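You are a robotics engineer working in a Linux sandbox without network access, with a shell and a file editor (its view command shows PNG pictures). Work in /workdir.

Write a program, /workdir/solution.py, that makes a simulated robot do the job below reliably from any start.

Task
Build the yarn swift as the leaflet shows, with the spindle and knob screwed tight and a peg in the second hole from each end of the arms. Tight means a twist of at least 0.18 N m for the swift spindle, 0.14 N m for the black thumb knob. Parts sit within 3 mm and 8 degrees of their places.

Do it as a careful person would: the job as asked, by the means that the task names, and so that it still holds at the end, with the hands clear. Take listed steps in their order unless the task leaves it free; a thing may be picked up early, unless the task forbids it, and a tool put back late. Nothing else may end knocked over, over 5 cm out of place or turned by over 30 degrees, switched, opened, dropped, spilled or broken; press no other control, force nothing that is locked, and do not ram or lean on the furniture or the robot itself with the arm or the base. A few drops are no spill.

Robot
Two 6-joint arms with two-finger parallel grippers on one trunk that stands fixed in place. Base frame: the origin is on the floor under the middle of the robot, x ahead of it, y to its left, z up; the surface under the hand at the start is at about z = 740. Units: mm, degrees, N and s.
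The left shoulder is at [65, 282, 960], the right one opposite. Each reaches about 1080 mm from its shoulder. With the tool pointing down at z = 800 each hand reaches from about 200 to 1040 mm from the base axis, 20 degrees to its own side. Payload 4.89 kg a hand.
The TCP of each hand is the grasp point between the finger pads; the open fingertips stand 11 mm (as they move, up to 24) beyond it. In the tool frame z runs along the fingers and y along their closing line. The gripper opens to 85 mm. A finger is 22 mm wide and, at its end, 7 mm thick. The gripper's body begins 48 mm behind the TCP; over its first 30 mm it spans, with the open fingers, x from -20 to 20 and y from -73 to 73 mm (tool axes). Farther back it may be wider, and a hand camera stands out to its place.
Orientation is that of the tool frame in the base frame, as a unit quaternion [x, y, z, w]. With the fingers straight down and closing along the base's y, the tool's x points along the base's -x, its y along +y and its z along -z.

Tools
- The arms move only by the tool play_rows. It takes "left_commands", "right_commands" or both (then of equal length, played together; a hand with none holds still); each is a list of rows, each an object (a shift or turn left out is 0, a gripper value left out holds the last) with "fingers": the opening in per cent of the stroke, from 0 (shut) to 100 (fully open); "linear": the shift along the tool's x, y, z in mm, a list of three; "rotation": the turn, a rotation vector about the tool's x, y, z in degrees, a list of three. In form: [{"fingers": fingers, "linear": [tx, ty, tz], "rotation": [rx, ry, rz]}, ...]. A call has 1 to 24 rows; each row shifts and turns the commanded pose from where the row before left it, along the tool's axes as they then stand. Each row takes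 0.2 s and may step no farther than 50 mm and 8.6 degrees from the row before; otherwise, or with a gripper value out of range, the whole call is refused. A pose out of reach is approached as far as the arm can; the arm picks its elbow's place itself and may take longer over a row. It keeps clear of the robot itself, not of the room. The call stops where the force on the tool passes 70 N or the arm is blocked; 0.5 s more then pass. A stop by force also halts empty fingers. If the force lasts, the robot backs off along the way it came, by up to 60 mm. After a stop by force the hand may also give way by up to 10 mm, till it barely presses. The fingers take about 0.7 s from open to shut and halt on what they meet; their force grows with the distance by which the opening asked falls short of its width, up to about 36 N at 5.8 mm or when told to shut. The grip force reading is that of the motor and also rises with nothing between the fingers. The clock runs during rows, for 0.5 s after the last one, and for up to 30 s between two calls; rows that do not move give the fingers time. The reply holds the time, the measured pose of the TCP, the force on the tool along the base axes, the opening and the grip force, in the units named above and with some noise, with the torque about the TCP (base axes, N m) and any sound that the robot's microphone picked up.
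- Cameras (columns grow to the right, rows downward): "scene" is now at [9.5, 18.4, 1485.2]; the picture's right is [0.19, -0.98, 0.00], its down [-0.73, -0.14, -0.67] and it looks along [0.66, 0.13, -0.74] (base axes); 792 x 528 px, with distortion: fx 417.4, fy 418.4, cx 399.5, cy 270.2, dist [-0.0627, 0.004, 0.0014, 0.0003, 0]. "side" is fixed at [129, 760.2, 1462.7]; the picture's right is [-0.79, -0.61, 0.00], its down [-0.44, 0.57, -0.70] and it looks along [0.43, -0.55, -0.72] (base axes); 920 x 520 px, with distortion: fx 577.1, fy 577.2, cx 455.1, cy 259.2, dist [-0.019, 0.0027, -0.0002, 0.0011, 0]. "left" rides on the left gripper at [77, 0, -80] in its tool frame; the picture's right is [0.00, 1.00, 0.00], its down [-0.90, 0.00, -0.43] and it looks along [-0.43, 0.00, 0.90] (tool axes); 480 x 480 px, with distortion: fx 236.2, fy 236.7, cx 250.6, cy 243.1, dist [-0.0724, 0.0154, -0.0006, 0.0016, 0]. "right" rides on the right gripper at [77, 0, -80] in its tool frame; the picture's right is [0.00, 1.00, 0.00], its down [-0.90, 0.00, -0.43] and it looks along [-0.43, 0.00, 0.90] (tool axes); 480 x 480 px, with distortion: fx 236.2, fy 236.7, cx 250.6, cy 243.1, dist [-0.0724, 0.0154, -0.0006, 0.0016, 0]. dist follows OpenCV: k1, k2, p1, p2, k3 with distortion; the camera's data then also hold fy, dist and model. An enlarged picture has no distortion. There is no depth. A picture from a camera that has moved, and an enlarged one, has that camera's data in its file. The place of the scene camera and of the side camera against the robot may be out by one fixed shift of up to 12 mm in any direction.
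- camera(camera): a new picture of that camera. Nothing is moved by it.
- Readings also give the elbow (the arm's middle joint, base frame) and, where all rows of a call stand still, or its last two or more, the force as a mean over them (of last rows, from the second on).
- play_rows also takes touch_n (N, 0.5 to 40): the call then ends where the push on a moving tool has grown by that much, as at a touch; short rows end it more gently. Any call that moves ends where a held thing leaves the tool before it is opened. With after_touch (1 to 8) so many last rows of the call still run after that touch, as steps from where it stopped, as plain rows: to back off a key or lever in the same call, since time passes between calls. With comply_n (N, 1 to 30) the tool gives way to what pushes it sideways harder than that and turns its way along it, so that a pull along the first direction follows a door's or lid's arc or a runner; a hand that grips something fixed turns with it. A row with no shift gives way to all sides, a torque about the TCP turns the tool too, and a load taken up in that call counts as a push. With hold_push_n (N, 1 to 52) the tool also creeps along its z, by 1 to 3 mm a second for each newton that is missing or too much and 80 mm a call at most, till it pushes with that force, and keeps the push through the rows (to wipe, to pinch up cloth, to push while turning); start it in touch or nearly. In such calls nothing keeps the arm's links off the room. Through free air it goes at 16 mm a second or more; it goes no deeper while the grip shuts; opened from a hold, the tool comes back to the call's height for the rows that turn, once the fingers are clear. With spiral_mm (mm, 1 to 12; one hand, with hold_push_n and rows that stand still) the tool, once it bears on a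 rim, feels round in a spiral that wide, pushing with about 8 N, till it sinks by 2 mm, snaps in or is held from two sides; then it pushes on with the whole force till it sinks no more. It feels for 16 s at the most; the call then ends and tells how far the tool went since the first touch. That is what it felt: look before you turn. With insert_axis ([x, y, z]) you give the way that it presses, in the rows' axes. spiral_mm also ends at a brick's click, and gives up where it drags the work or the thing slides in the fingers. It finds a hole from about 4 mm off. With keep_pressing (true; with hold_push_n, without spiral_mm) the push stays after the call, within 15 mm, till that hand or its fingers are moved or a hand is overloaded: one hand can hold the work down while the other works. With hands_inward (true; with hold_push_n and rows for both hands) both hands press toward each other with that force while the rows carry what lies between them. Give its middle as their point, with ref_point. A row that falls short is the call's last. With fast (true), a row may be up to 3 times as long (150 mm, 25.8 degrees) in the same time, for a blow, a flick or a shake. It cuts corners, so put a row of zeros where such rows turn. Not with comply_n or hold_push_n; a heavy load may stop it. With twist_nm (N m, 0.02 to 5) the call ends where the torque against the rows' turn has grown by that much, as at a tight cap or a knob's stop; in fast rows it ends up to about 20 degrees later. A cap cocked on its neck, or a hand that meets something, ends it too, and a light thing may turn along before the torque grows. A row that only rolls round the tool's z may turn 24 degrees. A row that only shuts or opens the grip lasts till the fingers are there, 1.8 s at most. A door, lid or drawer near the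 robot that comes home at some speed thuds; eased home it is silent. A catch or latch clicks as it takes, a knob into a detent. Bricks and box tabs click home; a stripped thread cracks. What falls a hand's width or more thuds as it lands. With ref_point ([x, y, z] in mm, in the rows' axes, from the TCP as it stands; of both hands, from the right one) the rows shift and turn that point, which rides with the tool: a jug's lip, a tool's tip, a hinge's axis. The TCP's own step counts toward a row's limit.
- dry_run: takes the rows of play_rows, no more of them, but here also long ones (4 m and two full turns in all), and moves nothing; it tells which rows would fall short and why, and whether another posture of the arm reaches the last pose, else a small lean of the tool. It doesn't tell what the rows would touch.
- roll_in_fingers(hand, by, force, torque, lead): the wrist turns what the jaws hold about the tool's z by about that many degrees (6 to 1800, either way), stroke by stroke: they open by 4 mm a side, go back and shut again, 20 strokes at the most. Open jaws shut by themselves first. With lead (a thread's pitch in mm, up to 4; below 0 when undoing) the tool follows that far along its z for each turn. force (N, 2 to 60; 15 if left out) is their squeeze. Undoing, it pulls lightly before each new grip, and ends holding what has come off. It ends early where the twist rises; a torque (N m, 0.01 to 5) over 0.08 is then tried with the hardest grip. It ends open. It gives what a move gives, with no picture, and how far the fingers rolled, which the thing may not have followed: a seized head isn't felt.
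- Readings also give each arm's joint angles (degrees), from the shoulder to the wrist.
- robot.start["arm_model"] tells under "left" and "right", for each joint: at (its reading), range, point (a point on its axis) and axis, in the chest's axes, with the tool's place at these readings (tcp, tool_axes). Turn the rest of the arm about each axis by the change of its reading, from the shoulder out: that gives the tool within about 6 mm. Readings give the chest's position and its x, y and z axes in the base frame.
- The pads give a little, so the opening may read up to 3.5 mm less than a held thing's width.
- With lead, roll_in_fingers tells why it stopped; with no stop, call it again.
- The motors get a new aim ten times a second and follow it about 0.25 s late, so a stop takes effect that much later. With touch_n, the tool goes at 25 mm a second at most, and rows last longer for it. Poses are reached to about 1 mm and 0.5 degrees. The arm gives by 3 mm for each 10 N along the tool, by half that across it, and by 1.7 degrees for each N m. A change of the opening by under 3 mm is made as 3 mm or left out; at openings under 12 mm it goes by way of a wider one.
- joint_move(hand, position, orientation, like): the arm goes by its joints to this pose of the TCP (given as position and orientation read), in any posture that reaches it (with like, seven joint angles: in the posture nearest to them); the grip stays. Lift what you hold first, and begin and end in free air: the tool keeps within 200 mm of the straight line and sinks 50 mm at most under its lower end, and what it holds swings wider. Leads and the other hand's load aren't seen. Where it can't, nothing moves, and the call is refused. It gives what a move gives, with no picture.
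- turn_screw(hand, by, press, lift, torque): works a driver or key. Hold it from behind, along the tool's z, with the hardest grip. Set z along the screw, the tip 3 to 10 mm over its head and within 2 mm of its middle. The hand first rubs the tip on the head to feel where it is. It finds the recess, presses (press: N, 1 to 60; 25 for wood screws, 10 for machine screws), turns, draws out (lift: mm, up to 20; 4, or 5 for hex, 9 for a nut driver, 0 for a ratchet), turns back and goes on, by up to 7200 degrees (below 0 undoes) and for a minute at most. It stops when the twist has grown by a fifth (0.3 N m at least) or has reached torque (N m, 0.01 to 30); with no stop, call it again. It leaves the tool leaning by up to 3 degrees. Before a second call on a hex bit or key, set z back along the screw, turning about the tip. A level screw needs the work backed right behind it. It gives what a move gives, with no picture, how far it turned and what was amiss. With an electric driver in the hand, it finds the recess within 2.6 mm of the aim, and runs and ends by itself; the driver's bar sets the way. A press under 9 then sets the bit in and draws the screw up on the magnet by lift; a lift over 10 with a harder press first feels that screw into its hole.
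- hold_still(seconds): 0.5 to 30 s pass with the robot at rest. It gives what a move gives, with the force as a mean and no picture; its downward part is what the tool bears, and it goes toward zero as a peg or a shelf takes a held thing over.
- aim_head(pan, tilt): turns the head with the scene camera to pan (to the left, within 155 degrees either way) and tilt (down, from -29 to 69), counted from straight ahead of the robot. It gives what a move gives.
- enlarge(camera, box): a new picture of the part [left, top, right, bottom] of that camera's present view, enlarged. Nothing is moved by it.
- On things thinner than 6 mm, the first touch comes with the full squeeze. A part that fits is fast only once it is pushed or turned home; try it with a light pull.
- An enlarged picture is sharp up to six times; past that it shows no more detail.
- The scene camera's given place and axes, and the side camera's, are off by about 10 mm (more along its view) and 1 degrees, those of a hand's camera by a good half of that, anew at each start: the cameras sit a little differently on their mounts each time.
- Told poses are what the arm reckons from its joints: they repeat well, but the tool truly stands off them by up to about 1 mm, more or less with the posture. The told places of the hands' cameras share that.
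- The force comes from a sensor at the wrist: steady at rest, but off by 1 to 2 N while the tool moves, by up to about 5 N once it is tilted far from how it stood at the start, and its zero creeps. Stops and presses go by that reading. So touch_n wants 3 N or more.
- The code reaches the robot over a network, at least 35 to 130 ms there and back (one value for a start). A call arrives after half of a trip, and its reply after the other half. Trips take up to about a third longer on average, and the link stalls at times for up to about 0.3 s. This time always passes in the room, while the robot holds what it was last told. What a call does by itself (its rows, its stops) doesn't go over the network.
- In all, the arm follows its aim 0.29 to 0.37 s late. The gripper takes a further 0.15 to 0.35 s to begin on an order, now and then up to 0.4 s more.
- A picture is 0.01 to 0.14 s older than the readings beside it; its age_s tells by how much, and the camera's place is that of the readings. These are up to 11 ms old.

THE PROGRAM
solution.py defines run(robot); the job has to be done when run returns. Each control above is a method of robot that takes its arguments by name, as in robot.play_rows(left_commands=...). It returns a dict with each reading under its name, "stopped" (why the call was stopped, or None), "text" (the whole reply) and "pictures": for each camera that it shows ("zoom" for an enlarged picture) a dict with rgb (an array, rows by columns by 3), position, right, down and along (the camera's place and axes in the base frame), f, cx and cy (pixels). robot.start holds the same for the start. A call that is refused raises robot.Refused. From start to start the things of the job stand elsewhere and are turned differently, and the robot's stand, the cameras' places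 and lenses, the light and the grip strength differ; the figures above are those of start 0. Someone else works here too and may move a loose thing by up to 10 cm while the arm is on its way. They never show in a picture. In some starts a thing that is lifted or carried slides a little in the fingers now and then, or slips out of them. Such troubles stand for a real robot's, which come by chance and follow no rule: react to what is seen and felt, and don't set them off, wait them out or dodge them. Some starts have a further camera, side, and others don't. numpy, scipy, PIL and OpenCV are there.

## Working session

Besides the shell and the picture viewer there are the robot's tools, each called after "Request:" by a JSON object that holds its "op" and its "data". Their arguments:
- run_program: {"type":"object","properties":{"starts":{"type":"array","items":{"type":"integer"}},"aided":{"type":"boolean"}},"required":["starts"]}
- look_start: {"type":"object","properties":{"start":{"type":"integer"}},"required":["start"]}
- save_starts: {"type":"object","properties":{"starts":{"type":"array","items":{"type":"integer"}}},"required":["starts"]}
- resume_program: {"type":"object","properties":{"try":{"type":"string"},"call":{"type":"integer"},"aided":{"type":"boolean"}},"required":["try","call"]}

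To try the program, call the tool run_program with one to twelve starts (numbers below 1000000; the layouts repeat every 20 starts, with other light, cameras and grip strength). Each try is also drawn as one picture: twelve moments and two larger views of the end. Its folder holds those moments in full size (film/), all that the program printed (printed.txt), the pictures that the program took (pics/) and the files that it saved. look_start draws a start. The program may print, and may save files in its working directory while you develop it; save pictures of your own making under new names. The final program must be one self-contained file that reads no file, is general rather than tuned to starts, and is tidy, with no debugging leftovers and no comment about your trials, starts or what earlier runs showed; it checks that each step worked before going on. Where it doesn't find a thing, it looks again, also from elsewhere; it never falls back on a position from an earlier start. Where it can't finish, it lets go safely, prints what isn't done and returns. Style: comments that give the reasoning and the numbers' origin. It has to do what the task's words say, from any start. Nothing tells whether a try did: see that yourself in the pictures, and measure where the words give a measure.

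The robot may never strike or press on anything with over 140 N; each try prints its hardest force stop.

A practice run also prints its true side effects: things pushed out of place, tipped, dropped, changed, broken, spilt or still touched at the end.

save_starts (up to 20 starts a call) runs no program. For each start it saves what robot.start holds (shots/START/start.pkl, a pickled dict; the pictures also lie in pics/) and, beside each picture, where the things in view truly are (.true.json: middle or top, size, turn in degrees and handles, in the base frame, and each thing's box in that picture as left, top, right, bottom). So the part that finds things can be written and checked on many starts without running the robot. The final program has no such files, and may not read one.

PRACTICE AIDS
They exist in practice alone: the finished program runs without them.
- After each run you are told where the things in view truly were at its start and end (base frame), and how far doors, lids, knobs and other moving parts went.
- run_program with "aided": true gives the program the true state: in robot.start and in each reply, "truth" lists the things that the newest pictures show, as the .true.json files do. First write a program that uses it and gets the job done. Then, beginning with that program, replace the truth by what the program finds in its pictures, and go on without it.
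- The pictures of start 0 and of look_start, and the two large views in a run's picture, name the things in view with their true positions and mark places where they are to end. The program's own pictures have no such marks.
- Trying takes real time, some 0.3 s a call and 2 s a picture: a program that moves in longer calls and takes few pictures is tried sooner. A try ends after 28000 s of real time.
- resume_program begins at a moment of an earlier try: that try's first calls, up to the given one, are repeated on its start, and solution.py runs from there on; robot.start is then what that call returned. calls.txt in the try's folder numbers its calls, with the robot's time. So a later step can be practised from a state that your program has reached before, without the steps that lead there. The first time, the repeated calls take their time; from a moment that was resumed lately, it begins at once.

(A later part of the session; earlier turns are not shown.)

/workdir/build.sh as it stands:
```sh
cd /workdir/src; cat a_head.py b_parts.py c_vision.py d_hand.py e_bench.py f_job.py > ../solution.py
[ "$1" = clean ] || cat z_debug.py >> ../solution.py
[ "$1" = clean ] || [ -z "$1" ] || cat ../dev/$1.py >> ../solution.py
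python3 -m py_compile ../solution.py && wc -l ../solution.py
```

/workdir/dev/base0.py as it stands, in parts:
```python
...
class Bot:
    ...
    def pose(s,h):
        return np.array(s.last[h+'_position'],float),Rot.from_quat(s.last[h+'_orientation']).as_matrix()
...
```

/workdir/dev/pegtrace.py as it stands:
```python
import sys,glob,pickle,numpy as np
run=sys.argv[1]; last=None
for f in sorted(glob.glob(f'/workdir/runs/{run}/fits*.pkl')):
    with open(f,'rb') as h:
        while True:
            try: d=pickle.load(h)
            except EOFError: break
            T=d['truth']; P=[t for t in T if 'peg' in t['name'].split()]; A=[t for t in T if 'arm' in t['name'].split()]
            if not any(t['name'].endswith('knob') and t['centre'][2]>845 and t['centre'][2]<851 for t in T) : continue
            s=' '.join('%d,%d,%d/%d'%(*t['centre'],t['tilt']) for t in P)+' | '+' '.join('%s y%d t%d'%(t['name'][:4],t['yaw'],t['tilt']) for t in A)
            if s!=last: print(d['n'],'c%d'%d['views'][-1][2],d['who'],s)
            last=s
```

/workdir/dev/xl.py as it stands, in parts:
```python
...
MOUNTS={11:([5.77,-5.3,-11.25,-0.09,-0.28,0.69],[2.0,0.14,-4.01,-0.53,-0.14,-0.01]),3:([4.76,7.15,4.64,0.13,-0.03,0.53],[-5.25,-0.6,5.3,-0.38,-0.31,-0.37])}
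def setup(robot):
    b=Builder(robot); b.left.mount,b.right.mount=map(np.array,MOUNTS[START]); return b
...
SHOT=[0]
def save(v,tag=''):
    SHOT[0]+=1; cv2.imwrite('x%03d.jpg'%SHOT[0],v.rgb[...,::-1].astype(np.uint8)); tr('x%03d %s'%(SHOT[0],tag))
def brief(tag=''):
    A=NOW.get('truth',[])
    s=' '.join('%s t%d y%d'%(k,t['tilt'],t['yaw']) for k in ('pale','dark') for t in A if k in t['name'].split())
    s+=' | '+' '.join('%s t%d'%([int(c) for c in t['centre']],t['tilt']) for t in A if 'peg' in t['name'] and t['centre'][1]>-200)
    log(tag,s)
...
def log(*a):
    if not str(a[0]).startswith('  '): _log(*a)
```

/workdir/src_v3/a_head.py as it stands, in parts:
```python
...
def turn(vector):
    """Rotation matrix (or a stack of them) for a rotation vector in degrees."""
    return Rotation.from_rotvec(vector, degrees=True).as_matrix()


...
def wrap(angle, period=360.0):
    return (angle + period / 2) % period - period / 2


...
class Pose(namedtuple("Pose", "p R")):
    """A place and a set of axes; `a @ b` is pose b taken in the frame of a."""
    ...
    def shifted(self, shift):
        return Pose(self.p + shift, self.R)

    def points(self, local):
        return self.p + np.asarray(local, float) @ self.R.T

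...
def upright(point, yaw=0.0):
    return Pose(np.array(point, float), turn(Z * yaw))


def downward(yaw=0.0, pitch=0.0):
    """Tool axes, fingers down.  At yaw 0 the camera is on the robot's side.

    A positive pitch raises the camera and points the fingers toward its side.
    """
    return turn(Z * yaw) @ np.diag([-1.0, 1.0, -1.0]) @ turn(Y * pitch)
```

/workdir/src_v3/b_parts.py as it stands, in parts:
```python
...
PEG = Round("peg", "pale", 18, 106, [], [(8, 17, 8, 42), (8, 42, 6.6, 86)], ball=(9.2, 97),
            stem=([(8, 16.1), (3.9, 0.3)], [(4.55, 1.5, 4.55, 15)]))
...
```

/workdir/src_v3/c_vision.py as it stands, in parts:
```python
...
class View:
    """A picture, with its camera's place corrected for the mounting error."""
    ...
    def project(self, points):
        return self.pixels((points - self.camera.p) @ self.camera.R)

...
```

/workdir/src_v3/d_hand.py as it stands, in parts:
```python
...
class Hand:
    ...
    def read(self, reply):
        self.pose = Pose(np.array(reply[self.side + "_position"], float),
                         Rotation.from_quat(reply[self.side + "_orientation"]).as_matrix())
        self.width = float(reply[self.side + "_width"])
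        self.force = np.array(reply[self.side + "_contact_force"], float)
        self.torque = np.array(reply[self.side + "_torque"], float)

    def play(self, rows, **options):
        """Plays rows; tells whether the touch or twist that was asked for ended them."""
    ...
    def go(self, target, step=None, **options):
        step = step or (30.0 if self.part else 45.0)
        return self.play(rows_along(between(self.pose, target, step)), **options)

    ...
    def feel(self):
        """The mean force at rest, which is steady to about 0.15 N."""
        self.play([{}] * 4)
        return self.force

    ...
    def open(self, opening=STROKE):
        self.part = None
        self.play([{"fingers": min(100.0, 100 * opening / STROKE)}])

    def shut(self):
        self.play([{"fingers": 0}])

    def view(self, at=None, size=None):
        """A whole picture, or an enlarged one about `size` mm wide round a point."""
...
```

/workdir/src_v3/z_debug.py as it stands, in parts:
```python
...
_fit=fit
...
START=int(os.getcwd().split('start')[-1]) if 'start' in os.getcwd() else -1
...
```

```bash
cd /workdir && for s in 0 8 9; do echo == $s; python3 dev/pegtrace.py 023_start$s | cut -c1-170 | awk '{print}' | head -26 | tail -18; done
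```

```text
== 0
102 c669 aim 751,205,866/0 571,228,907/1 812,-248,800/0 732,-253,800/0 | pale y38 t0 dark y128 t0
105 c684 measure_grip 751,205,866/0 571,228,906/0 812,-248,800/0 732,-253,800/0 | pale y38 t0 dark y128 t0
109 c710 peg_is_in 751,206,866/0 570,227,866/0 812,-248,800/0 732,-253,800/0 | pale y38 t0 dark y128 t0
113 c728 measure_grip 751,206,866/0 570,227,866/0 726,26,906/1 732,-253,800/0 | pale y38 t0 dark y128 t0
114 c729 aim 751,206,866/0 570,227,866/0 726,25,907/1 732,-253,800/0 | pale y38 t0 dark y128 t0
117 c752 peg_is_in 778,133,872/8 627,250,861/4 592,32,807/30 732,-253,800/0 | pale y8 t1 dark y98 t3
118 c756 peg_is_in 773,133,866/5 630,246,867/6 79,182,54/89 732,-253,800/0 | pale y6 t0 dark y98 t0
119 c759 survey 756,56,867/2 711,236,863/5 79,182,54/89 732,-253,800/0 | pale y-31 t0 dark y60 t2
120 c763 inspect 835,-14,749/89 790,249,749/89 79,182,54/89 732,-253,800/0 | pale y-41 t0 dark y48 t0
122 c773 measure_grip 835,-14,749/89 790,249,749/89 79,182,54/89 726,25,907/1 | pale y-41 t0 dark y48 t0
126 c799 peg_is_in 835,-14,749/89 790,249,749/89 79,182,54/89 726,20,866/0 | pale y-44 t0 dark y45 t0
134 c828 survey 623,-202,755/89 790,249,749/89 79,182,54/89 726,20,866/0 | pale y-44 t0 dark y45 t0
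140 c844 measure_grip 549,49,906/1 790,249,749/89 79,182,54/89 726,20,866/0 | pale y-44 t0 dark y45 t0
142 c849 check 691,127,917/38 790,249,749/89 79,182,54/89 726,20,866/0 | pale y-44 t0 dark y45 t0
143 c851 check 686,121,1017/38 790,249,749/89 79,182,54/89 726,20,866/0 | pale y-44 t0 dark y45 t0
144 c853 measure_grip 544,19,908/1 790,249,749/89 79,182,54/89 726,20,866/0 | pale y-44 t0 dark y45 t0
148 c869 measure_grip 544,17,907/0 790,249,749/89 79,182,54/89 726,20,866/0 | pale y-44 t0 dark y45 t0
152 c895 peg_is_in 544,19,866/0 790,249,749/89 79,182,54/89 726,20,866/0 | pale y-44 t0 dark y45 t0
== 8
133 c765 measure_grip 694,145,866/0 513,151,907/0 754,-318,800/0 674,-320,800/0 | pale y43 t0 dark y-48 t0
141 c803 peg_is_in 694,145,866/0 513,151,866/0 754,-318,800/0 674,-320,800/0 | pale y43 t0 dark y-47 t0
145 c821 measure_grip 694,145,866/0 513,151,866/0 754,-318,800/0 684,-37,907/1 | pale y43 t0 dark y-47 t0
149 c838 measure_grip 694,145,866/0 513,151,866/0 754,-318,800/0 686,-37,908/0 | pale y43 t0 dark y-47 t0
153 c864 peg_is_in 715,160,870/32 313,-36,9/89 754,-318,800/0 688,-35,866/0 | pale y44 t0 dark y-47 t0
157 c883 measure_grip 715,160,870/32 313,-36,9/89 504,-31,905/0 688,-35,866/0 | pale y44 t0 dark y-47 t0
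161 c900 measure_grip 715,160,870/32 313,-36,9/89 505,-31,907/1 688,-35,866/0 | pale y44 t0 dark y-47 t0
165 c926 peg_is_in 770,222,749/89 313,-36,9/89 503,-19,866/1 762,127,749/89 | pale y39 t0 dark y-52 t0
166 c930 peg_is_in 760,241,749/89 313,-36,9/89 503,-18,866/0 731,125,749/89 | pale y39 t0 dark y-52 t0
183 c982 survey 573,-270,754/89 313,-36,9/89 503,-18,866/0 731,125,749/89 | pale y39 t0 dark y-52 t0
189 c1004 survey 578,-270,754/89 313,-36,9/89 167,4,54/89 562,-273,762/77 | pale y47 t0 dark y-42 t0
195 c1020 measure_grip 570,-270,754/89 313,-36,9/89 167,4,54/89 697,143,904/3 | pale y47 t0 dark y-42 t0
197 c1021 aim 570,-270,754/89 313,-36,9/89 167,4,54/89 697,143,905/3 | pale y47 t0 dark y-42 t0
198 c1023 check 570,-270,754/89 313,-36,9/89 167,4,54/89 640,60,928/27 | pale y47 t0 dark y-42 t0
199 c1025 check 570,-270,754/89 313,-36,9/89 167,4,54/89 641,60,1018/28 | pale y47 t0 dark y-42 t0
200 c1027 measure_grip 570,-270,754/89 313,-36,9/89 167,4,54/89 667,169,909/1 | pale y47 t0 dark y-42 t0
204 c1045 measure_grip 570,-270,754/89 313,-36,9/89 167,4,54/89 668,170,908/0 | pale y47 t0 dark y-42 t0
208 c1068 peg_is_in 570,-270,754/89 313,-36,9/89 167,4,54/89 668,171,866/0 | pale y47 t0 dark y-42 t0
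== 9
96 c636 measure_grip 709,244,907/0 762,-161,800/0 761,-236,800/0 681,-235,800/0 | pale y37 t0 dark y-54 t0
100 c652 measure_grip 708,245,906/0 762,-161,800/0 761,-236,800/0 681,-235,800/0 | pale y37 t0 dark y-54 t0
101 c653 aim 708,245,907/0 762,-161,800/0 761,-236,800/0 681,-235,800/0 | pale y37 t0 dark y-54 t0
104 c666 measure_grip 709,244,906/0 762,-161,800/0 761,-236,800/0 681,-235,800/0 | pale y37 t0 dark y-54 t0
108 c683 measure_grip 709,245,907/0 762,-161,800/0 761,-236,800/0 681,-235,800/0 | pale y36 t0 dark y-54 t0
112 c700 measure_grip 708,245,907/0 762,-161,800/0 761,-236,800/0 681,-235,800/0 | pale y36 t0 dark y-55 t0
116 c728 peg_is_in 762,-85,800/0 762,-161,800/0 761,-236,800/0 681,-235,800/0 | pale y35 t0 dark y-55 t0
121 c750 measure_grip 705,243,907/0 762,-161,800/0 761,-236,800/0 681,-235,800/0 | pale y35 t0 dark y-55 t0
125 c763 measure_grip 708,244,907/0 762,-161,800/0 761,-236,800/0 681,-235,800/0 | pale y35 t0 dark y-55 t0
129 c778 measure_grip 708,245,906/0 762,-161,800/0 761,-236,800/0 681,-235,800/0 | pale y35 t0 dark y-55 t0
133 c791 measure_grip 709,244,907/0 762,-161,800/0 761,-236,800/0 681,-235,800/0 | pale y35 t0 dark y-56 t0
134 c792 aim 709,245,907/0 762,-161,800/0 761,-236,800/0 681,-235,800/0 | pale y35 t0 dark y-56 t0
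137 c807 measure_grip 708,244,907/0 762,-161,800/0 761,-236,800/0 681,-235,800/0 | pale y35 t0 dark y-56 t0
141 c822 measure_grip 708,245,907/0 762,-161,800/0 761,-236,800/0 681,-235,800/0 | pale y35 t0 dark y-56 t0
142 c823 aim 708,244,907/0 762,-161,800/0 761,-236,800/0 681,-235,800/0 | pale y35 t0 dark y-56 t0
149 c854 measure_grip 709,244,907/0 762,-161,800/0 761,-236,800/0 681,-235,800/0 | pale y35 t0 dark y-56 t0
153 c877 peg_is_in 763,-86,800/0 762,-161,800/0 761,-236,800/0 681,-235,800/0 | pale y35 t0 dark y-56 t0
158 c901 measure_grip 706,243,907/0 762,-161,800/0 761,-236,800/0 681,-235,800/0 | pale y35 t0 dark y-56 t0
```

```bash
cd /workdir && cat dev/xl.py xp.sh; cat dev/p1_body.py | head -30; ls dev; sed -n 884,892p runs/023_start4/calls.txt; cat dev/g.py
```

```text
# ---- experiment helpers
MOUNTS={11:([5.77,-5.3,-11.25,-0.09,-0.28,0.69],[2.0,0.14,-4.01,-0.53,-0.14,-0.01]),3:([4.76,7.15,4.64,0.13,-0.03,0.53],[-5.25,-0.6,5.3,-0.38,-0.31,-0.37])}
def setup(robot):
    b=Builder(robot); b.left.mount,b.right.mount=map(np.array,MOUNTS[START]); return b
def tr(tag=''):
    A=NOW.get('truth',[])
    s=' '.join('%s %s t%s y%s'%(k,[int(c) for c in t['centre']],int(t['tilt']),int(t['yaw'])) for k in ('notched','pale','dark','knob','peg') for t in A if k in t['name'].split())
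    log(tag,s)
SHOT=[0]
def save(v,tag=''):
    SHOT[0]+=1; cv2.imwrite('x%03d.jpg'%SHOT[0],v.rgb[...,::-1].astype(np.uint8)); tr('x%03d %s'%(SHOT[0],tag))
def brief(tag=''):
    A=NOW.get('truth',[])
    s=' '.join('%s t%d y%d'%(k,t['tilt'],t['yaw']) for k in ('pale','dark') for t in A if k in t['name'].split())
    s+=' | '+' '.join('%s t%d'%([int(c) for c in t['centre']],t['tilt']) for t in A if 'peg' in t['name'] and t['centre'][1]>-200)
    log(tag,s)
def npegs(): return sum('peg' in t['name'] and t['centre'][2]>850 for t in NOW['truth'])
_log=log
def log(*a):
    if not str(a[0]).startswith('  '): _log(*a)
cd /workdir; cat dev/xl.py dev/$1_body.py > dev/$1.py; sh build.sh $1
def _run(robot):
    b=setup(robot); L,R=b.left,b.right
    c=np.array([674,139,829.]); h=np.array([756,41,829.])
    save(L.view(h+Z*10,70),'mouth'); save(R.view(h,60),'mouth r'); save(L.view(c+Z*20,420),'all')
    R.play([{"fingers":38,"linear":[0,0,0.01]}])
    for k in range(12): save(L.view(c+Z*20,420),'after')
    save(L.view(h+Z*10,70),'mouth')
    for k in range(3):
        robot.hold_still(seconds=1); save(L.view(c+Z*20,420),'later')
    R.go(R.pose.shifted(Z*70),20.0)
    for k in range(3):
        save(L.view(c+Z*20,420),'raised'); robot.hold_still(seconds=1)
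base0.py
base1.py
c1.py
col.py
ds.py
e1.py
e2.py
e3.py
e4.py
e5.py
e6.py
e7.py
fv.py
g.py
geo.py
p1.py
p1_body.py
p2.py
p2_body.py
p3.py
p3_body.py
p4.py
p4_body.py
pegtrace.py
sv.py
t1.py
t2.py
t3.py
t4.py
t5.py
t6.py
vt.py
w1.py
w2.py
w3.py
w4.py
w5.py
w6.py
w7.py
w8.py
w9.py
x1.py
x2.py
xl.py
xlib.py
884 1254.4 s play_rows
885 1255.8 s play_rows
886 1257.3 s play_rows
887 1258.8 s play_rows
888 1260.1 s play_rows
889 1261.6 s play_rows
890 1261.7 s enlarge
891 1262.9 s play_rows
892 1263.0 s enlarge
import sys,cv2,numpy as np
# g.py run cols w n1 n2 ...
run,cols,w=sys.argv[1],int(sys.argv[2]),int(sys.argv[3]); ims=[]
for n in sys.argv[4:]:
    im=cv2.resize(cv2.imread(f'/workdir/runs/{run}/x{int(n):03d}.jpg'),(w,w),interpolation=cv2.INTER_AREA); cv2.putText(im,n,(4,16),0,.6,(0,255,255),2); ims.append(im)
while len(ims)%cols: ims.append(ims[0]*0)
cv2.imwrite('/tmp/a.png',np.vstack([np.hstack(ims[i:i+cols]) for i in range(0,len(ims),cols)]))
```

```bash
cd /workdir && for s in 0:1080:1116 8:1255:1300; do IFS=: read a b c <<< $s; echo == $a; awk -v b=$b -v c=$c '$1>=b && $1<=c' runs/023_start$a/log.txt | grep -v spot | cut -c1-170 | grep -v "^.\{12,22\} r {} " | grep -v " lower" | head -30; done
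```

```text
== 0
1081.8 c728   fit#113 measure_grip peg q 0.50 [727.3  25.5 849.5] tilt 1.5 yaw -0.0 d [ 0.5 -0.  -4. ] | ERR [ 0.1 -1.1 -3.5] tilt 1
1081.8 c728   held [-0.5  0.1 74. ] axis [ 1.5 -0.7]
1081.8 c729   fit#114 aim peg hole q 0.73 [729.   25.7 829. ] tilt 0.0 yaw 0.0 d [2.4 1.3 0. ] | ERR [0.2 0.5]
1081.8 c730   fit#115 watch peg hole q 0.60 [727.7  25.1 830.6] tilt 0.0 yaw 0.0 d [-1.3 -0.6  1.6] | ERR [-1.1 -0. ]
1081.8 c730   fit#116 watch peg q 0.69 [725.9  25.5 853.7] tilt 0.8 yaw -0.0 d [-1.4  0.   4.3] | ERR [ 0.3 -0.1 -0.3] tilt 1
1081.8 c730   held [ 0.9  0.1 69.8] axis [-0.2 -0.7]
1085.7 c733        land off [-0.1 -0.2 -0.4]
1089.2 c735        feel [ 0.2 -0.8  1.8]
1092.2 c737        feel [ 0.6 -0.5  1.5]
1095.0 c739        feel [ 0.5 -0.6  1.4]
1097.7 c741        feel [ 0.4 -0.4  1.6]
1100.5 c743        feel [ 0.4 -0.6  1.3]
1103.7 c745        feel [-0.2 -1.   1.3]
1106.8 c747        feel [ 0.1 -1.   1.7]
1109.8 c749        feel [ 0.2 -0.5  1.2]
1112.6 c752   fit#117 peg_is_in peg q 0.24 [720.8  24.2 813.4] tilt 3.0 yaw -1.1 d [-4.5  0.4 -1.2] | ERR [ -60.  -108.8   -5.7] tilt 8
1115.4 c755   TEXT ['heard: thud, thud, thud']
1115.4 c756   fit#118 peg_is_in peg q 0.08 [720.6  30.6 820. ] tilt 0.0 yaw 0.0 d [-6.   6.2  7. ] | ERR [ -52.4 -102.4    7. ] tilt 5
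1115.4 c756 >>> the peg is not in its place
== 8
1255.8 c834        feel [-0.2  0.9  0.7]
1255.8 c834 >>> the peg rubs in its hole; trying again
1261.2 c838   fit#149 measure_grip peg q 0.62 [685.3 -37.4 855.6] tilt 1.0 yaw -0.5 d [-0.4 -0.3  0.6] | ERR [ 0.2 -0.4  0.6] tilt 0
1261.2 c838   held [ 1.4  0.3 70.1] axis [-0.7 -0.6]
1261.2 c839   fit#150 aim peg hole q 0.63 [687.6 -35.8 829. ] tilt 0.0 yaw 0.0 d [1.9 1.6 0. ] | ERR [ 0.3 -0.2]
1261.2 c840   fit#151 watch peg hole q 0.56 [687.  -36.7 831.7] tilt 0.0 yaw 0.0 d [-0.6 -0.9  2.7] | ERR [-0.3 -1.1]
1261.2 c840   fit#152 watch peg q 0.69 [685.8 -37.4 854.6] tilt 0.3 yaw -0.5 d [ 0.5 -0.  -1. ] | ERR [ 0.1 -0.5 -0.4] tilt 0
1261.2 c840   held [ 0.9  0.3 71.1] axis [-0.  -0.6]
1267.8 c845        land off [-0.2 -0.6  0. ]
1271.4 c847        feel [-0.7 -0.5  0.5]
1274.8 c849        feel [-0.6 -0.5  0.8]
1277.5 c851        feel [-0.7 -0.5  1.2]
1280.4 c853        feel [-0.7 -0.5  1.2]
1283.5 c855        feel [-0.7  0.   0.7]
1286.7 c857        feel [-0.4 -0.4  0.9]
1288.5 c858   TEXT ['heard: thud']
1290.1 c859   TEXT ['heard: thud']
1290.1 c859        feel [-0.3 -0.2  0.4]
1293.3 c861        feel [-0.3 -0.3  0.5]
1296.3 c864   fit#153 peg_is_in peg q 0.86 [687.9 -38.  815. ] tilt 0.0 yaw -0.0 d [ 2.8  0.2 -0.7] | ERR [-0.1 -3.   2. ] tilt 0
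```

```bash
cd /workdir && for s in 4 0 8; do grep "  mount" runs/023_start$s/log.txt | tail -2 | cut -c1-80; done
python3 - <<'E'
import re
M={}
for s in (4,0,8,9,2,6):
    L=[l for l in open(f'/workdir/runs/023_start{s}/log.txt') if '  mount' in l]
    g=lambda side:eval(re.search(r'\[.*?\]',[l for l in L if side in l][-1]).group())
    M[s]=(g('left'),g('right'))
t=open('/workdir/dev/xl.py').read()
t=t.replace("def setup(robot):","MOUNTS.update(%r)\ndef setup(robot):"%M)
open('/workdir/dev/xl.py','w').write(t)
E
cat > dev/p5_body.py <<'E'
def _run(robot):
    b=setup(robot); L,R=b.left,b.right
    c=np.array([576,-4,829.]); h=np.array([468,-77,829.])
    save(L.view(c+Z*20,420),'all'); save(R.view(h,60),'r'); save(L.view(h+Z*20,90),'mouth')
    for k in range(4): robot.hold_still(seconds=0.5); save(L.view(c+Z*20,420),'wait')
    R.play([{"fingers":100*32/85}])
    for k in range(10): save(L.view(c+Z*20,420),'after')
    save(R.view(h,60),'r'); save(L.view(h+Z*20,90),'mouth')
    for k in range(3):
        robot.hold_still(seconds=1); save(L.view(c+Z*20,420),'later')
    R.go(R.pose.shifted(Z*78),20.0)
    for k in range(3):
        save(L.view(c+Z*20,420),'raised'); robot.hold_still(seconds=1)
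E
sh xp.sh p5
```

```text
 121.5 c87   mount right [-6.22, -1.76, 1.27, 0.85, 0.19, -1.07] [578.7 -12.6 74
 143.5 c103   mount left [2.77, -4.42, -12.0, 0.14, -0.03, 0.1] [578.1 -13.2 740
 121.8 c87   mount right [2.51, 1.9, 1.42, -0.22, 0.22, 0.09] [651.6 122.2 740. 
 145.4 c103   mount left [5.6, -2.39, -0.71, 0.08, 0.16, -0.18] [651.  122.8 740
 123.5 c85   mount right [-0.8, -0.79, 4.7, 0.08, -0.18, -0.57] [601.7  58.6 740
 147.2 c101   mount left [8.1, 2.52, -0.26, -0.59, -0.41, 0.52] [601.6  58.  740
1844 ../solution.py
```

Request:
{"op": "resume_program", "data": {"try": "023_start4", "call": 887, "aided": true}}

```text
start 4: the program ran to its end; ended at 1279 s after 41 calls; force stops 0; side effects: none; picture: runs/024_start4/film.png
truly, at the start (base frame, mm): notched swift foot middle [577.0, 71.0, 752.0], turned -180.0 degrees; swift cross foot middle [508.0, 221.0, 758.0], turned -15.0 degrees; wooden spacer middle [471.0, -400.0, 757.0], turned 170.0 degrees; nylon bearing ring middle [390.0, -301.0, 750.0], turned 23.0 degrees; brass washer middle [517.0, -267.0, 750.0], turned 63.0 degrees; pale swift arm middle [549.0, 375.0, 755.0], turned -15.0 degrees; dark swift arm middle [529.0, 298.0, 755.0], turned -15.0 degrees; yarn peg middle [651.0, -277.0, 800.0], turned -99.0 degrees; yarn peg middle [639.0, -351.0, 800.0], turned -99.0 degrees; yarn peg middle [626.0, -425.0, 800.0], turned -99.0 degrees; yarn peg middle [547.0, -412.0, 800.0], turned -99.0 degrees; swift spindle middle [572.0, -264.0, 801.0], turned -99.0 degrees; black thumb knob middle [389.0, -401.0, 756.0], turned -137.0 degrees; parts board middle [525.0, -332.0, 754.0], turned -99.0 degrees; leaflet middle [865.0, 72.0, 873.0], turned -83.0 degrees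; parts board middle [529.0, 298.0, 743.0], turned -105.0 degrees
truly, at the end (base frame, mm): notched swift foot middle [575.0, -8.0, 752.0], turned -147.0 degrees; swift cross foot middle [575.0, -8.0, 752.0], turned -56.0 degrees; wooden spacer middle [575.0, -8.0, 791.0], turned 161.0 degrees; nylon bearing ring middle [575.0, -9.0, 806.0], turned 20.0 degrees; brass washer middle [575.0, -8.0, 833.0], turned 60.0 degrees; pale swift arm middle [575.0, -8.0, 820.0], turned 32.0 degrees; dark swift arm middle [575.0, -8.0, 820.0], turned -58.0 degrees; yarn peg middle [684.0, 61.0, 866.0], turned -104.0 degrees; yarn peg middle [507.0, 101.0, 866.0], turned -102.0 degrees; yarn peg middle [467.0, -76.0, 866.0], turned -101.0 degrees; yarn peg middle [643.0, -116.0, 866.0], turned -102.0 degrees; swift spindle middle [575.0, -8.0, 796.0], turned -125.0 degrees; black thumb knob middle [575.0, -8.0, 849.0], turned -114.0 degrees; parts board middle [529.0, 298.0, 743.0], turned -105.0 degrees; parts board middle [525.0, -332.0, 754.0], turned -99.0 degrees; leaflet middle [865.0, 72.0, 873.0], turned -83.0 degrees
```

```bash
cd /workdir; cut -c1-260 runs/024_start4/log.txt | sed 's/notched.*pale/pale/' | head -8; python3 dev/g.py 024_start4 3 420 1 2 3 8 18 19
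```

```text
1261.0 c5 x001 all pale [575, -8, 820] t0 y32 dark [575, -8, 820] t0 y-58 knob [575, -8, 849] t0 y-114 peg [684, 61, 866] t0 y-104 peg [507, 101, 866] t0 y-102 peg [466, -78, 867] t2 y-100 peg [643, -116, 866] t0 y-102
1261.0 c6 x002 r pale [575, -8, 820] t0 y32 dark [575, -8, 820] t0 y-58 knob [575, -8, 849] t0 y-114 peg [684, 61, 866] t0 y-104 peg [507, 101, 866] t0 y-102 peg [466, -78, 867] t2 y-100 peg [643, -116, 866] t0 y-102
1261.0 c7 x003 mouth pale [575, -8, 820] t0 y32 dark [575, -8, 820] t0 y-58 knob [575, -8, 849] t0 y-114 peg [684, 61, 866] t0 y-104 peg [507, 101, 866] t0 y-102 peg [466, -78, 867] t2 y-100 peg [643, -116, 866] t0 y-102
1262.3 c9 x004 wait pale [575, -8, 820] t0 y32 dark [575, -8, 820] t0 y-58 knob [575, -8, 849] t0 y-114 peg [684, 61, 866] t0 y-104 peg [507, 101, 866] t0 y-102 peg [466, -78, 866] t2 y-100 peg [643, -116, 866] t0 y-102
1263.4 c11 x005 wait pale [575, -8, 820] t0 y32 dark [575, -8, 820] t0 y-58 knob [575, -8, 849] t0 y-114 peg [684, 61, 866] t0 y-104 peg [507, 101, 866] t0 y-102 peg [466, -78, 867] t2 y-100 peg [643, -116, 866] t0 y-102
1264.5 c13 x006 wait pale [575, -8, 820] t0 y32 dark [575, -8, 820] t0 y-58 knob [575, -8, 849] t0 y-114 peg [684, 61, 866] t0 y-104 peg [507, 101, 866] t0 y-102 peg [466, -78, 866] t2 y-100 peg [643, -116, 866] t0 y-102
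1265.6 c15 x007 wait pale [575, -8, 820] t0 y32 dark [575, -8, 820] t0 y-58 knob [575, -8, 849] t0 y-114 peg [684, 61, 866] t0 y-104 peg [507, 101, 866] t0 y-102 peg [466, -78, 866] t2 y-100 peg [643, -116, 866] t0 y-102
1266.9 c17 x008 after pale [575, -8, 820] t0 y32 dark [575, -8, 820] t0 y-58 knob [575, -8, 849] t0 y-114 peg [684, 61, 866] t0 y-104 peg [507, 101, 866] t0 y-102 peg [467, -76, 866] t0 y-101 peg [643, -116, 866] t0 y-102
```

View /tmp/a.png

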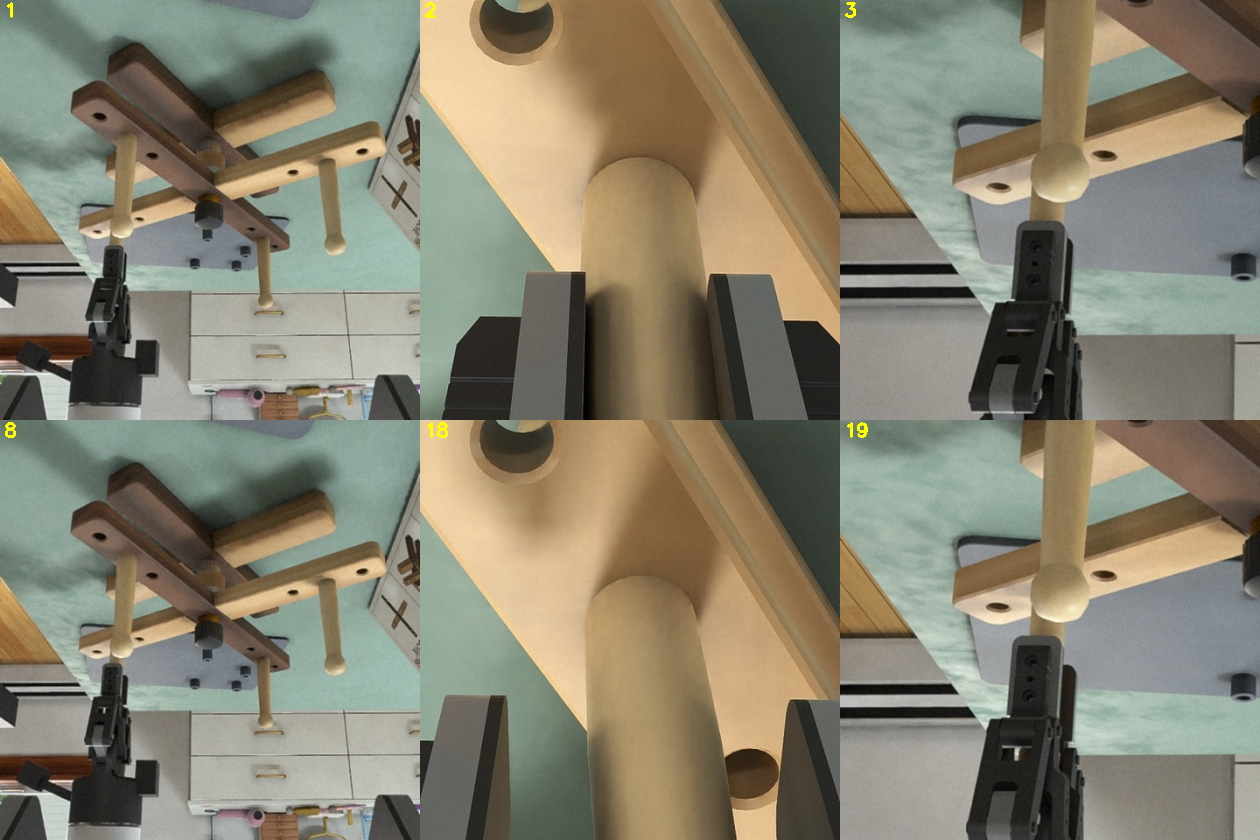

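```bash
cd /workdir && cat >> dev/xl.py <<'E'
def sane():
    P=[t for t in NOW['truth'] if 'peg' in t['name']]
    return all(t['tilt']<4 and 864<t['centre'][2] for t in P)
class Lite(Hand):
    def __init__(s,robot,side,mount):
        s.robot,s.side=robot,side; s.outward=1 if side=='left' else -1; s.base=np.array([60.,420*s.outward,960.]); s.mount=np.array(mount); s.part=s.held=s.origin=None
        s.read(robot.start); s.lens=None
    def glance(s): s.robot.enlarge(camera=s.side,box=[140,60,360,280])
E
cat > dev/p6_body.py <<'E'
def _run(robot):
    L,R=Lite(robot,'left',MOUNTS[START][0]),Lite(robot,'right',MOUNTS[START][1])
    home=R.pose
    for k in range(12):
        R.play([{"fingers":100*32/85}])
        R.go(R.pose.shifted(Z*78),20.0)
        L.glance(); brief('released %d'%k)
        if not sane(): return
        R.go(home.shifted(Z*8),20.0); R.go(home.shifted(-Z*1),2.0); R.shut(); L.glance(); brief('gripped')
        R.go(R.pose.shifted(Z*1.5),1.0); f=R.feel(); L.glance(); brief('raised %s'%f)
        if not sane(): return
E
sh xp.sh p6
```

```text
1850 ../solution.py
```

Request:
{"op": "resume_program", "data": {"try": "023_start4", "call": 887, "aided": true}}

```text
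start 4: the program ran to its end; ended at 1262 s after 3 calls; force stops 0; side effects: none; picture: runs/025_start4/film.png
truly, at the start (base frame, mm): notched swift foot middle [577.0, 71.0, 752.0], turned -180.0 degrees; swift cross foot middle [508.0, 221.0, 758.0], turned -15.0 degrees; wooden spacer middle [471.0, -400.0, 757.0], turned 170.0 degrees; nylon bearing ring middle [390.0, -301.0, 750.0], turned 23.0 degrees; brass washer middle [517.0, -267.0, 750.0], turned 63.0 degrees; pale swift arm middle [549.0, 375.0, 755.0], turned -15.0 degrees; dark swift arm middle [529.0, 298.0, 755.0], turned -15.0 degrees; yarn peg middle [651.0, -277.0, 800.0], turned -99.0 degrees; yarn peg middle [639.0, -351.0, 800.0], turned -99.0 degrees; yarn peg middle [626.0, -425.0, 800.0], turned -99.0 degrees; yarn peg middle [547.0, -412.0, 800.0], turned -99.0 degrees; swift spindle middle [572.0, -264.0, 801.0], turned -99.0 degrees; black thumb knob middle [389.0, -401.0, 756.0], turned -137.0 degrees; parts board middle [525.0, -332.0, 754.0], turned -99.0 degrees; leaflet middle [865.0, 72.0, 873.0], turned -83.0 degrees; parts board middle [529.0, 298.0, 743.0], turned -105.0 degrees
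truly, at the end (base frame, mm): notched swift foot middle [572.0, -7.0, 752.0], turned -147.0 degrees; swift cross foot middle [572.0, -7.0, 752.0], turned -56.0 degrees; wooden spacer middle [572.0, -8.0, 791.0], turned 160.0 degrees; nylon bearing ring middle [571.0, -7.0, 806.0], turned 14.0 degrees; brass washer middle [572.0, -7.0, 833.0], turned 51.0 degrees; pale swift arm middle [572.0, -8.0, 820.0], turned 28.0 degrees; dark swift arm middle [572.0, -8.0, 820.0], turned -61.0 degrees; yarn peg middle [748.0, 79.0, 788.0], turned -80.0 degrees; yarn peg middle [523.0, 120.0, 749.0], turned 39.0 degrees; yarn peg middle [458.0, -69.0, 866.0], turned 146.0 degrees; yarn peg middle [738.0, -73.0, 757.0], turned 119.0 degrees; swift spindle middle [572.0, -7.0, 796.0], turned -125.0 degrees; black thumb knob middle [572.0, -7.0, 849.0], turned -114.0 degrees; parts board middle [529.0, 298.0, 743.0], turned -105.0 degrees; parts board middle [525.0, -332.0, 754.0], turned -99.0 degrees; leaflet middle [865.0, 72.0, 873.0], turned -83.0 degrees
```

```bash
cd /workdir; cut -c1-200 runs/025_start4/log.txt
```

```text
1261.6 c3 released 0 pale t0 y28 dark t0 y-61 | [744, 83, 791] t145 [523, 120, 749] t89 [459, -69, 866] t1 [730, -75, 757] t99
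1261.6 c3 real 12.831846475601196 cpu 0.024556033000000033
```

```bash
cd /workdir && cat > dev/p7_body.py <<'E'
def _run(robot):
    L,R=Lite(robot,'left',MOUNTS[START][0]),Lite(robot,'right',MOUNTS[START][1])
    def shot(tag):
        r=robot.enlarge(camera='left',box=[150,90,350,290]); SHOT[0]+=1; cv2.imwrite('x%03d.jpg'%SHOT[0],np.asarray(r['pictures']['zoom']['rgb'])[...,::-1]); brief('x%d %s w%s F%s'%(SHOT[0],tag,r.get('right_width'),r.get('right_contact_force')))
    R.play([{"fingers":100*32/85}])
    for k in range(12): shot('open')
    robot.hold_still(seconds=2); shot('later')
    R.go(R.pose.shifted(Z*78),20.0); shot('up')
E
sh xp.sh p7
```

```text
1847 ../solution.py
```

Request:
{"op": "resume_program", "data": {"try": "023_start4", "call": 887, "aided": true}}

```text
start 4: the program ran to its end; ended at 1265 s after 17 calls; force stops 0; side effects: swift peg2 on the floor; picture: runs/026_start4/film.png
truly, at the start (base frame, mm): notched swift foot middle [577.0, 71.0, 752.0], turned -180.0 degrees; swift cross foot middle [508.0, 221.0, 758.0], turned -15.0 degrees; wooden spacer middle [471.0, -400.0, 757.0], turned 170.0 degrees; nylon bearing ring middle [390.0, -301.0, 750.0], turned 23.0 degrees; brass washer middle [517.0, -267.0, 750.0], turned 63.0 degrees; pale swift arm middle [549.0, 375.0, 755.0], turned -15.0 degrees; dark swift arm middle [529.0, 298.0, 755.0], turned -15.0 degrees; yarn peg middle [651.0, -277.0, 800.0], turned -99.0 degrees; yarn peg middle [639.0, -351.0, 800.0], turned -99.0 degrees; yarn peg middle [626.0, -425.0, 800.0], turned -99.0 degrees; yarn peg middle [547.0, -412.0, 800.0], turned -99.0 degrees; swift spindle middle [572.0, -264.0, 801.0], turned -99.0 degrees; black thumb knob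 middle [389.0, -401.0, 756.0], turned -137.0 degrees; parts board middle [525.0, -332.0, 754.0], turned -99.0 degrees; leaflet middle [865.0, 72.0, 873.0], turned -83.0 degrees; parts board middle [529.0, 298.0, 743.0], turned -105.0 degrees
truly, at the end (base frame, mm): notched swift foot middle [572.0, -6.0, 752.0], turned -147.0 degrees; swift cross foot middle [572.0, -6.0, 752.0], turned -56.0 degrees; wooden spacer middle [572.0, -7.0, 791.0], turned 159.0 degrees; nylon bearing ring middle [571.0, -7.0, 806.0], turned 15.0 degrees; brass washer middle [571.0, -7.0, 833.0], turned 70.0 degrees; pale swift arm middle [571.0, -7.0, 820.0], turned 40.0 degrees; dark swift arm middle [571.0, -7.0, 820.0], turned -50.0 degrees; yarn peg middle [690.0, 15.0, 749.0], turned 156.0 degrees; yarn peg middle [547.0, 129.0, 748.0], turned -149.0 degrees; yarn peg middle [591.0, -72.0, 9.0], turned -74.0 degrees; yarn peg middle [751.0, -130.0, 749.0], turned 19.0 degrees; swift spindle middle [572.0, -6.0, 796.0], turned -125.0 degrees; black thumb knob middle [572.0, -6.0, 849.0], turned -114.0 degrees; parts board middle [529.0, 298.0, 743.0], turned -105.0 degrees; parts board middle [525.0, -332.0, 754.0], turned -99.0 degrees; leaflet middle [865.0, 72.0, 873.0], turned -83.0 degrees
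```

```bash
cd /workdir; cut -c1-200 runs/026_start4/log.txt
```

```text
1260.1 c2 x1 open wNone FNone pale t1 y37 dark t1 y-54 | [679, 72, 872] t3 [526, 87, 883] t34 [472, -80, 870] t5 [649, -106, 868] t6
1260.1 c3 x2 open wNone FNone pale t1 y38 dark t1 y-51 | [678, 72, 868] t4 [547, 80, 853] t71 [476, -86, 865] t4 [655, -104, 865] t4
1260.1 c4 x3 open wNone FNone pale t1 y40 dark t1 y-50 | [677, 71, 866] t6 [563, 75, 817] t124 [477, -85, 869] t3 [658, -107, 871] t3
1260.1 c5 x4 open wNone FNone pale t2 y39 dark t3 y-51 | [666, 78, 869] t8 [570, 72, 808] t155 [477, -86, 866] t3 [656, -105, 875] t3
1260.1 c6 x5 open wNone FNone pale t0 y40 dark t1 y-51 | [668, 77, 867] t5 [567, 71, 828] t152 [473, -86, 866] t5 [651, -107, 871] t6
1260.1 c7 x6 open wNone FNone pale t1 y40 dark t3 y-51 | [671, 74, 866] t5 [563, 70, 820] t147 [474, -86, 868] t2 [659, -103, 862] t5
1260.1 c8 x7 open wNone FNone pale t2 y40 dark t2 y-50 | [673, 74, 871] t4 [562, 71, 789] t151 [477, -83, 867] t7 [657, -104, 868] t1
1260.1 c9 x8 open wNone FNone pale t3 y40 dark t3 y-50 | [668, 77, 872] t4 [550, 78, 799] t137 [468, -86, 864] t8 [650, -100, 871] t8
1260.1 c10 x9 open wNone FNone pale t1 y39 dark t2 y-52 | [672, 70, 867] t6 [546, 86, 783] t135 [473, -85, 866] t2 [654, -108, 865] t3
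1260.1 c11 x10 open wNone FNone pale t1 y38 dark t1 y-54 | [671, 77, 869] t6 [533, 105, 769] t94 [474, -83, 865] t3 [645, -114, 871] t8
1260.1 c12 x11 open wNone FNone pale t1 y36 dark t3 y-55 | [675, 73, 868] t5 [537, 128, 753] t86 [464, -79, 865] t7 [640, -110, 876] t7
1260.1 c13 x12 open wNone FNone pale t2 y34 dark t2 y-56 | [679, 64, 863] t4 [541, 127, 752] t85 [467, -77, 874] t1 [642, -110, 869] t4
1263.3 c15 x13 later wNone FNone pale t0 y39 dark t0 y-51 | [718, 59, 870] t54 [547, 129, 748] t89 [371, 58, 44] t115 [751, -130, 749] t89
1264.9 c17 x14 up wNone FNone pale t0 y40 dark t0 y-50 | [690, 15, 749] t89 [547, 129, 748] t89 [591, -72, 9] t89 [751, -130, 749] t89
1264.9 c17 real 28.61999750137329 cpu 0.18523262899999998
```

```bash
cd /workdir && cat >> dev/xl.py <<'E'
def ball_box(L,p,size=60):
    v=View(L.robot.camera(camera='left')['pictures']['left'],L.mount) if L.lens is None else L.lens; L.lens=v
    u,w=v.project(np.array(p,float)); return [int(u-size/2),int(w-size/2),int(u+size/2),int(w+size/2)]
def film(L,box,n,pts):
    out=[]
    for k in range(n):
        v=View(L.robot.enlarge(camera='left',box=box)['pictures']['zoom'],L.mount); row=[]
        for p in pts:
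            g=upright(p); pose,q=_fit(PEG,[v],g,(3,3,0,0,0,4),Pose(g.p,v.camera.R),effort=500)
            row.append(np.r_[pose.points(Z*97)-g.points(Z*97),q])
        out.append(np.concatenate(row))
    return np.array(out)
E
cat > dev/p8_body.py <<'E'
def _run(robot):
    np.set_printoptions(precision=2)
    L,R=Lite(robot,'left',MOUNTS[START][0]),Lite(robot,'right',MOUNTS[START][1])
    box=[270,190,350,270]; ims=[]
    def shot(tag):
        r=robot.enlarge(camera='left',box=box); im=np.asarray(r['pictures']['zoom']['rgb']); SHOT[0]+=1; cv2.imwrite('x%03d.jpg'%SHOT[0],im[...,::-1]); ims.append(im[...,0].astype(np.float32)-im[...,1])
        brief('x%d %s %s'%(SHOT[0],tag,np.round(cv2.phaseCorrelate(cv2.GaussianBlur(ims[0],(0,0),2),cv2.GaussianBlur(ims[-1],(0,0),2))[0],1)))
    for k in range(6): shot('held')
    R.play([{"fingers":100*32/85}]); log(R.pose.p,R.force)
    for k in range(4): shot('open')
E
sh xp.sh p8
```

```text
1861 ../solution.py
```

Request:
{"op": "resume_program", "data": {"try": "023_start4", "call": 887, "aided": true}}

```text
start 4: the program ran to its end; ended at 1261 s after 11 calls; force stops 0; side effects: none; picture: runs/027_start4/film.png
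truly, at the start (base frame, mm): notched swift foot middle [577.0, 71.0, 752.0], turned -180.0 degrees; swift cross foot middle [508.0, 221.0, 758.0], turned -15.0 degrees; wooden spacer middle [471.0, -400.0, 757.0], turned 170.0 degrees; nylon bearing ring middle [390.0, -301.0, 750.0], turned 23.0 degrees; brass washer middle [517.0, -267.0, 750.0], turned 63.0 degrees; pale swift arm middle [549.0, 375.0, 755.0], turned -15.0 degrees; dark swift arm middle [529.0, 298.0, 755.0], turned -15.0 degrees; yarn peg middle [651.0, -277.0, 800.0], turned -99.0 degrees; yarn peg middle [639.0, -351.0, 800.0], turned -99.0 degrees; yarn peg middle [626.0, -425.0, 800.0], turned -99.0 degrees; yarn peg middle [547.0, -412.0, 800.0], turned -99.0 degrees; swift spindle middle [572.0, -264.0, 801.0], turned -99.0 degrees; black thumb knob middle [389.0, -401.0, 756.0], turned -137.0 degrees; parts board middle [525.0, -332.0, 754.0], turned -99.0 degrees; leaflet middle [865.0, 72.0, 873.0], turned -83.0 degrees; parts board middle [529.0, 298.0, 743.0], turned -105.0 degrees
truly, at the end (base frame, mm): notched swift foot middle [575.0, -8.0, 752.0], turned -147.0 degrees; swift cross foot middle [575.0, -8.0, 752.0], turned -56.0 degrees; wooden spacer middle [575.0, -8.0, 791.0], turned 161.0 degrees; brass washer middle [575.0, -8.0, 833.0], turned 60.0 degrees; pale swift arm middle [575.0, -8.0, 820.0], turned 32.0 degrees; dark swift arm middle [575.0, -8.0, 820.0], turned -58.0 degrees; yarn peg middle [684.0, 61.0, 866.0], turned -104.0 degrees; yarn peg middle [507.0, 101.0, 866.0], turned -102.0 degrees; yarn peg middle [467.0, -76.0, 866.0], turned -101.0 degrees; yarn peg middle [642.0, -116.0, 866.0], turned -102.0 degrees; swift spindle middle [575.0, -8.0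, 796.0], turned -125.0 degrees; black thumb knob middle [575.0, -8.0, 849.0], turned -114.0 degrees; parts board middle [525.0, -332.0, 754.0], turned -99.0 degrees; parts board middle [529.0, 298.0, 743.0], turned -105.0 degrees; leaflet middle [865.0, 72.0, 873.0], turned -83.0 degrees
```

```bash
cd /workdir; cut -c1-200 runs/027_start4/log.txt; python3 dev/g.py 027_start4 5 250 1 2 3 4 5 6 7 8 9 10
```

```text
   0.0 c1 x1 held [-0.  0.] pale t0 y32 dark t0 y-58 | [684, 61, 866] t0 [507, 101, 866] t0 [466, -78, 867] t2 [643, -116, 866] t0
   0.0 c2 x2 held [0. 0.] pale t0 y32 dark t0 y-58 | [684, 61, 866] t0 [507, 101, 866] t0 [466, -78, 867] t2 [643, -116, 866] t0
   0.0 c3 x3 held [0. 0.] pale t0 y32 dark t0 y-58 | [684, 61, 866] t0 [507, 101, 866] t0 [466, -78, 866] t2 [643, -116, 866] t0
   0.0 c4 x4 held [0. 0.] pale t0 y32 dark t0 y-58 | [684, 61, 866] t0 [507, 101, 866] t0 [466, -78, 866] t2 [643, -116, 866] t0
   0.0 c5 x5 held [0. 0.] pale t0 y32 dark t0 y-58 | [684, 61, 866] t0 [507, 101, 866] t0 [466, -78, 866] t2 [643, -116, 866] t0
   0.0 c6 x6 held [ 0. -0.] pale t0 y32 dark t0 y-58 | [684, 61, 866] t0 [507, 101, 866] t0 [466, -78, 866] t2 [643, -116, 866] t0
1260.5 c7 [467.4 -78.1 883.5] [ 0.   1.5 -1.2]
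1260.5 c8 x7 open [-0.   0.1] pale t0 y32 dark t0 y-58 | [684, 61, 866] t0 [507, 101, 866] t0 [467, -76, 866] t0 [642, -116, 866] t0
1260.5 c9 x8 open [0. 0.] pale t0 y32 dark t0 y-58 | [684, 61, 866] t0 [507, 101, 866] t0 [467, -76, 866] t1 [643, -116, 866] t0
1260.5 c10 x9 open [-0.   0.1] pale t0 y32 dark t0 y-58 | [684, 61, 866] t0 [507, 101, 866] t0 [467, -76, 866] t0 [642, -116, 866] t0
1260.5 c11 x10 open [0. 0.] pale t0 y32 dark t0 y-58 | [684, 61, 866] t0 [507, 101, 866] t0 [467, -76, 866] t0 [643, -116, 866] t0
1260.5 c11 real 6.965475797653198 cpu 0.21319562399999997
```

View /tmp/a.png

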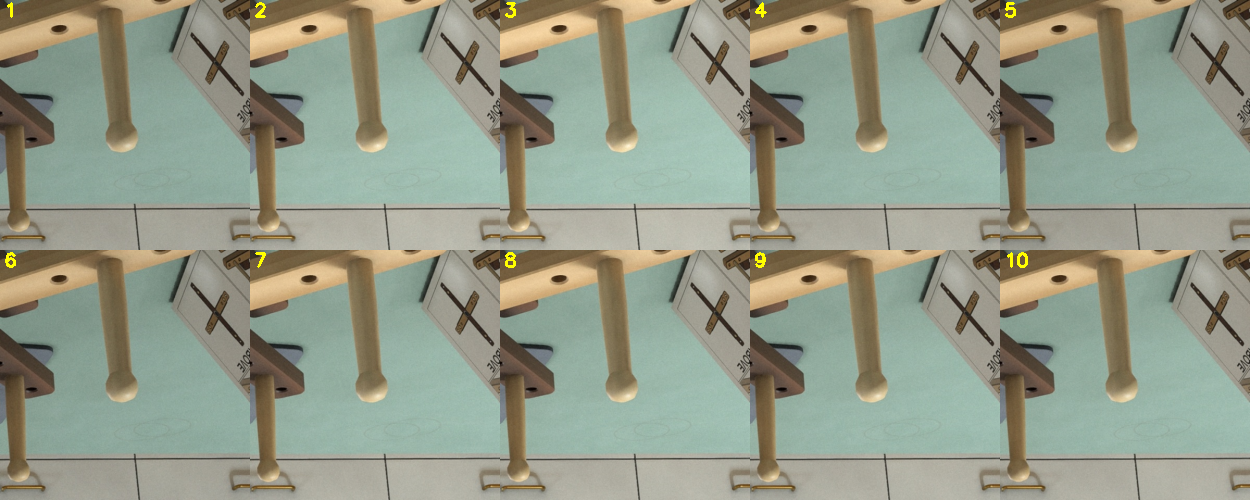

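```bash
cd /workdir
cat >> dev/xl.py <<'E'
def pegs(): return [t for t in NOW['truth'] if 'peg' in t['name']]
def state(): return np.array([t['yaw'] for t in pegs()]+[t['yaw'] for t in NOW['truth'] if 'arm' in t['name'].split()])
def cycle_test(robot,n,choose,release,which=2):
    rng=np.random.default_rng(int(time.time())); L,R=Lite(robot,'left',MOUNTS[START][0]),Lite(robot,'right',MOUNTS[START][1])
    L.glance(); L.glance(); L.glance(); L.glance(); L.glance(); L.glance(); R.play([{"fingers":38}]); L.glance()
    if not sane(): log('first release exploded'); return
    for k in range(n):
        c=np.array(pegs()[which]['centre']); before=state()
        home=Pose(np.array([c[0]+0.8,c[1],883.]),downward())
        R.go(home,3.0); R.shut(); f0=R.force
        h,tilt,off=choose(rng); pivot=np.array([c[0],c[1],821.])
        T=turn(np.r_[tilt,0]); pose=Pose(pivot+T@(R.pose.p-pivot)+np.r_[off,h],T@R.pose.R)
        R.go(pose,1.0); f=R.force-f0; L.glance(); held=pegs()[which]; ok=sane()
        release(R); L.glance()
        d=wrap(state()-before) if len(state())==len(before) else 'x'
        log('%d h%.1f'%(k,h),'tilt',tilt,'off',off,'F',f,'held z%d t%d'%(held['centre'][2],held['tilt']),'d',d,'' if sane() else 'BOOM %s'%('after' if ok else 'while held'))
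        if not sane(): return
def disc(rng,r): a=rng.uniform(0,7); return r*np.sqrt(rng.uniform())*np.array([np.cos(a),np.sin(a)])
E
cat > dev/p9_body.py <<'E'
def _run(robot):
    cycle_test(robot,60,lambda g:(1.5,disc(g,2.0),disc(g,0.8)),lambda R:R.play([{"fingers":38}]))
E
sh xp.sh p9
```

```text
1871 ../solution.py
```

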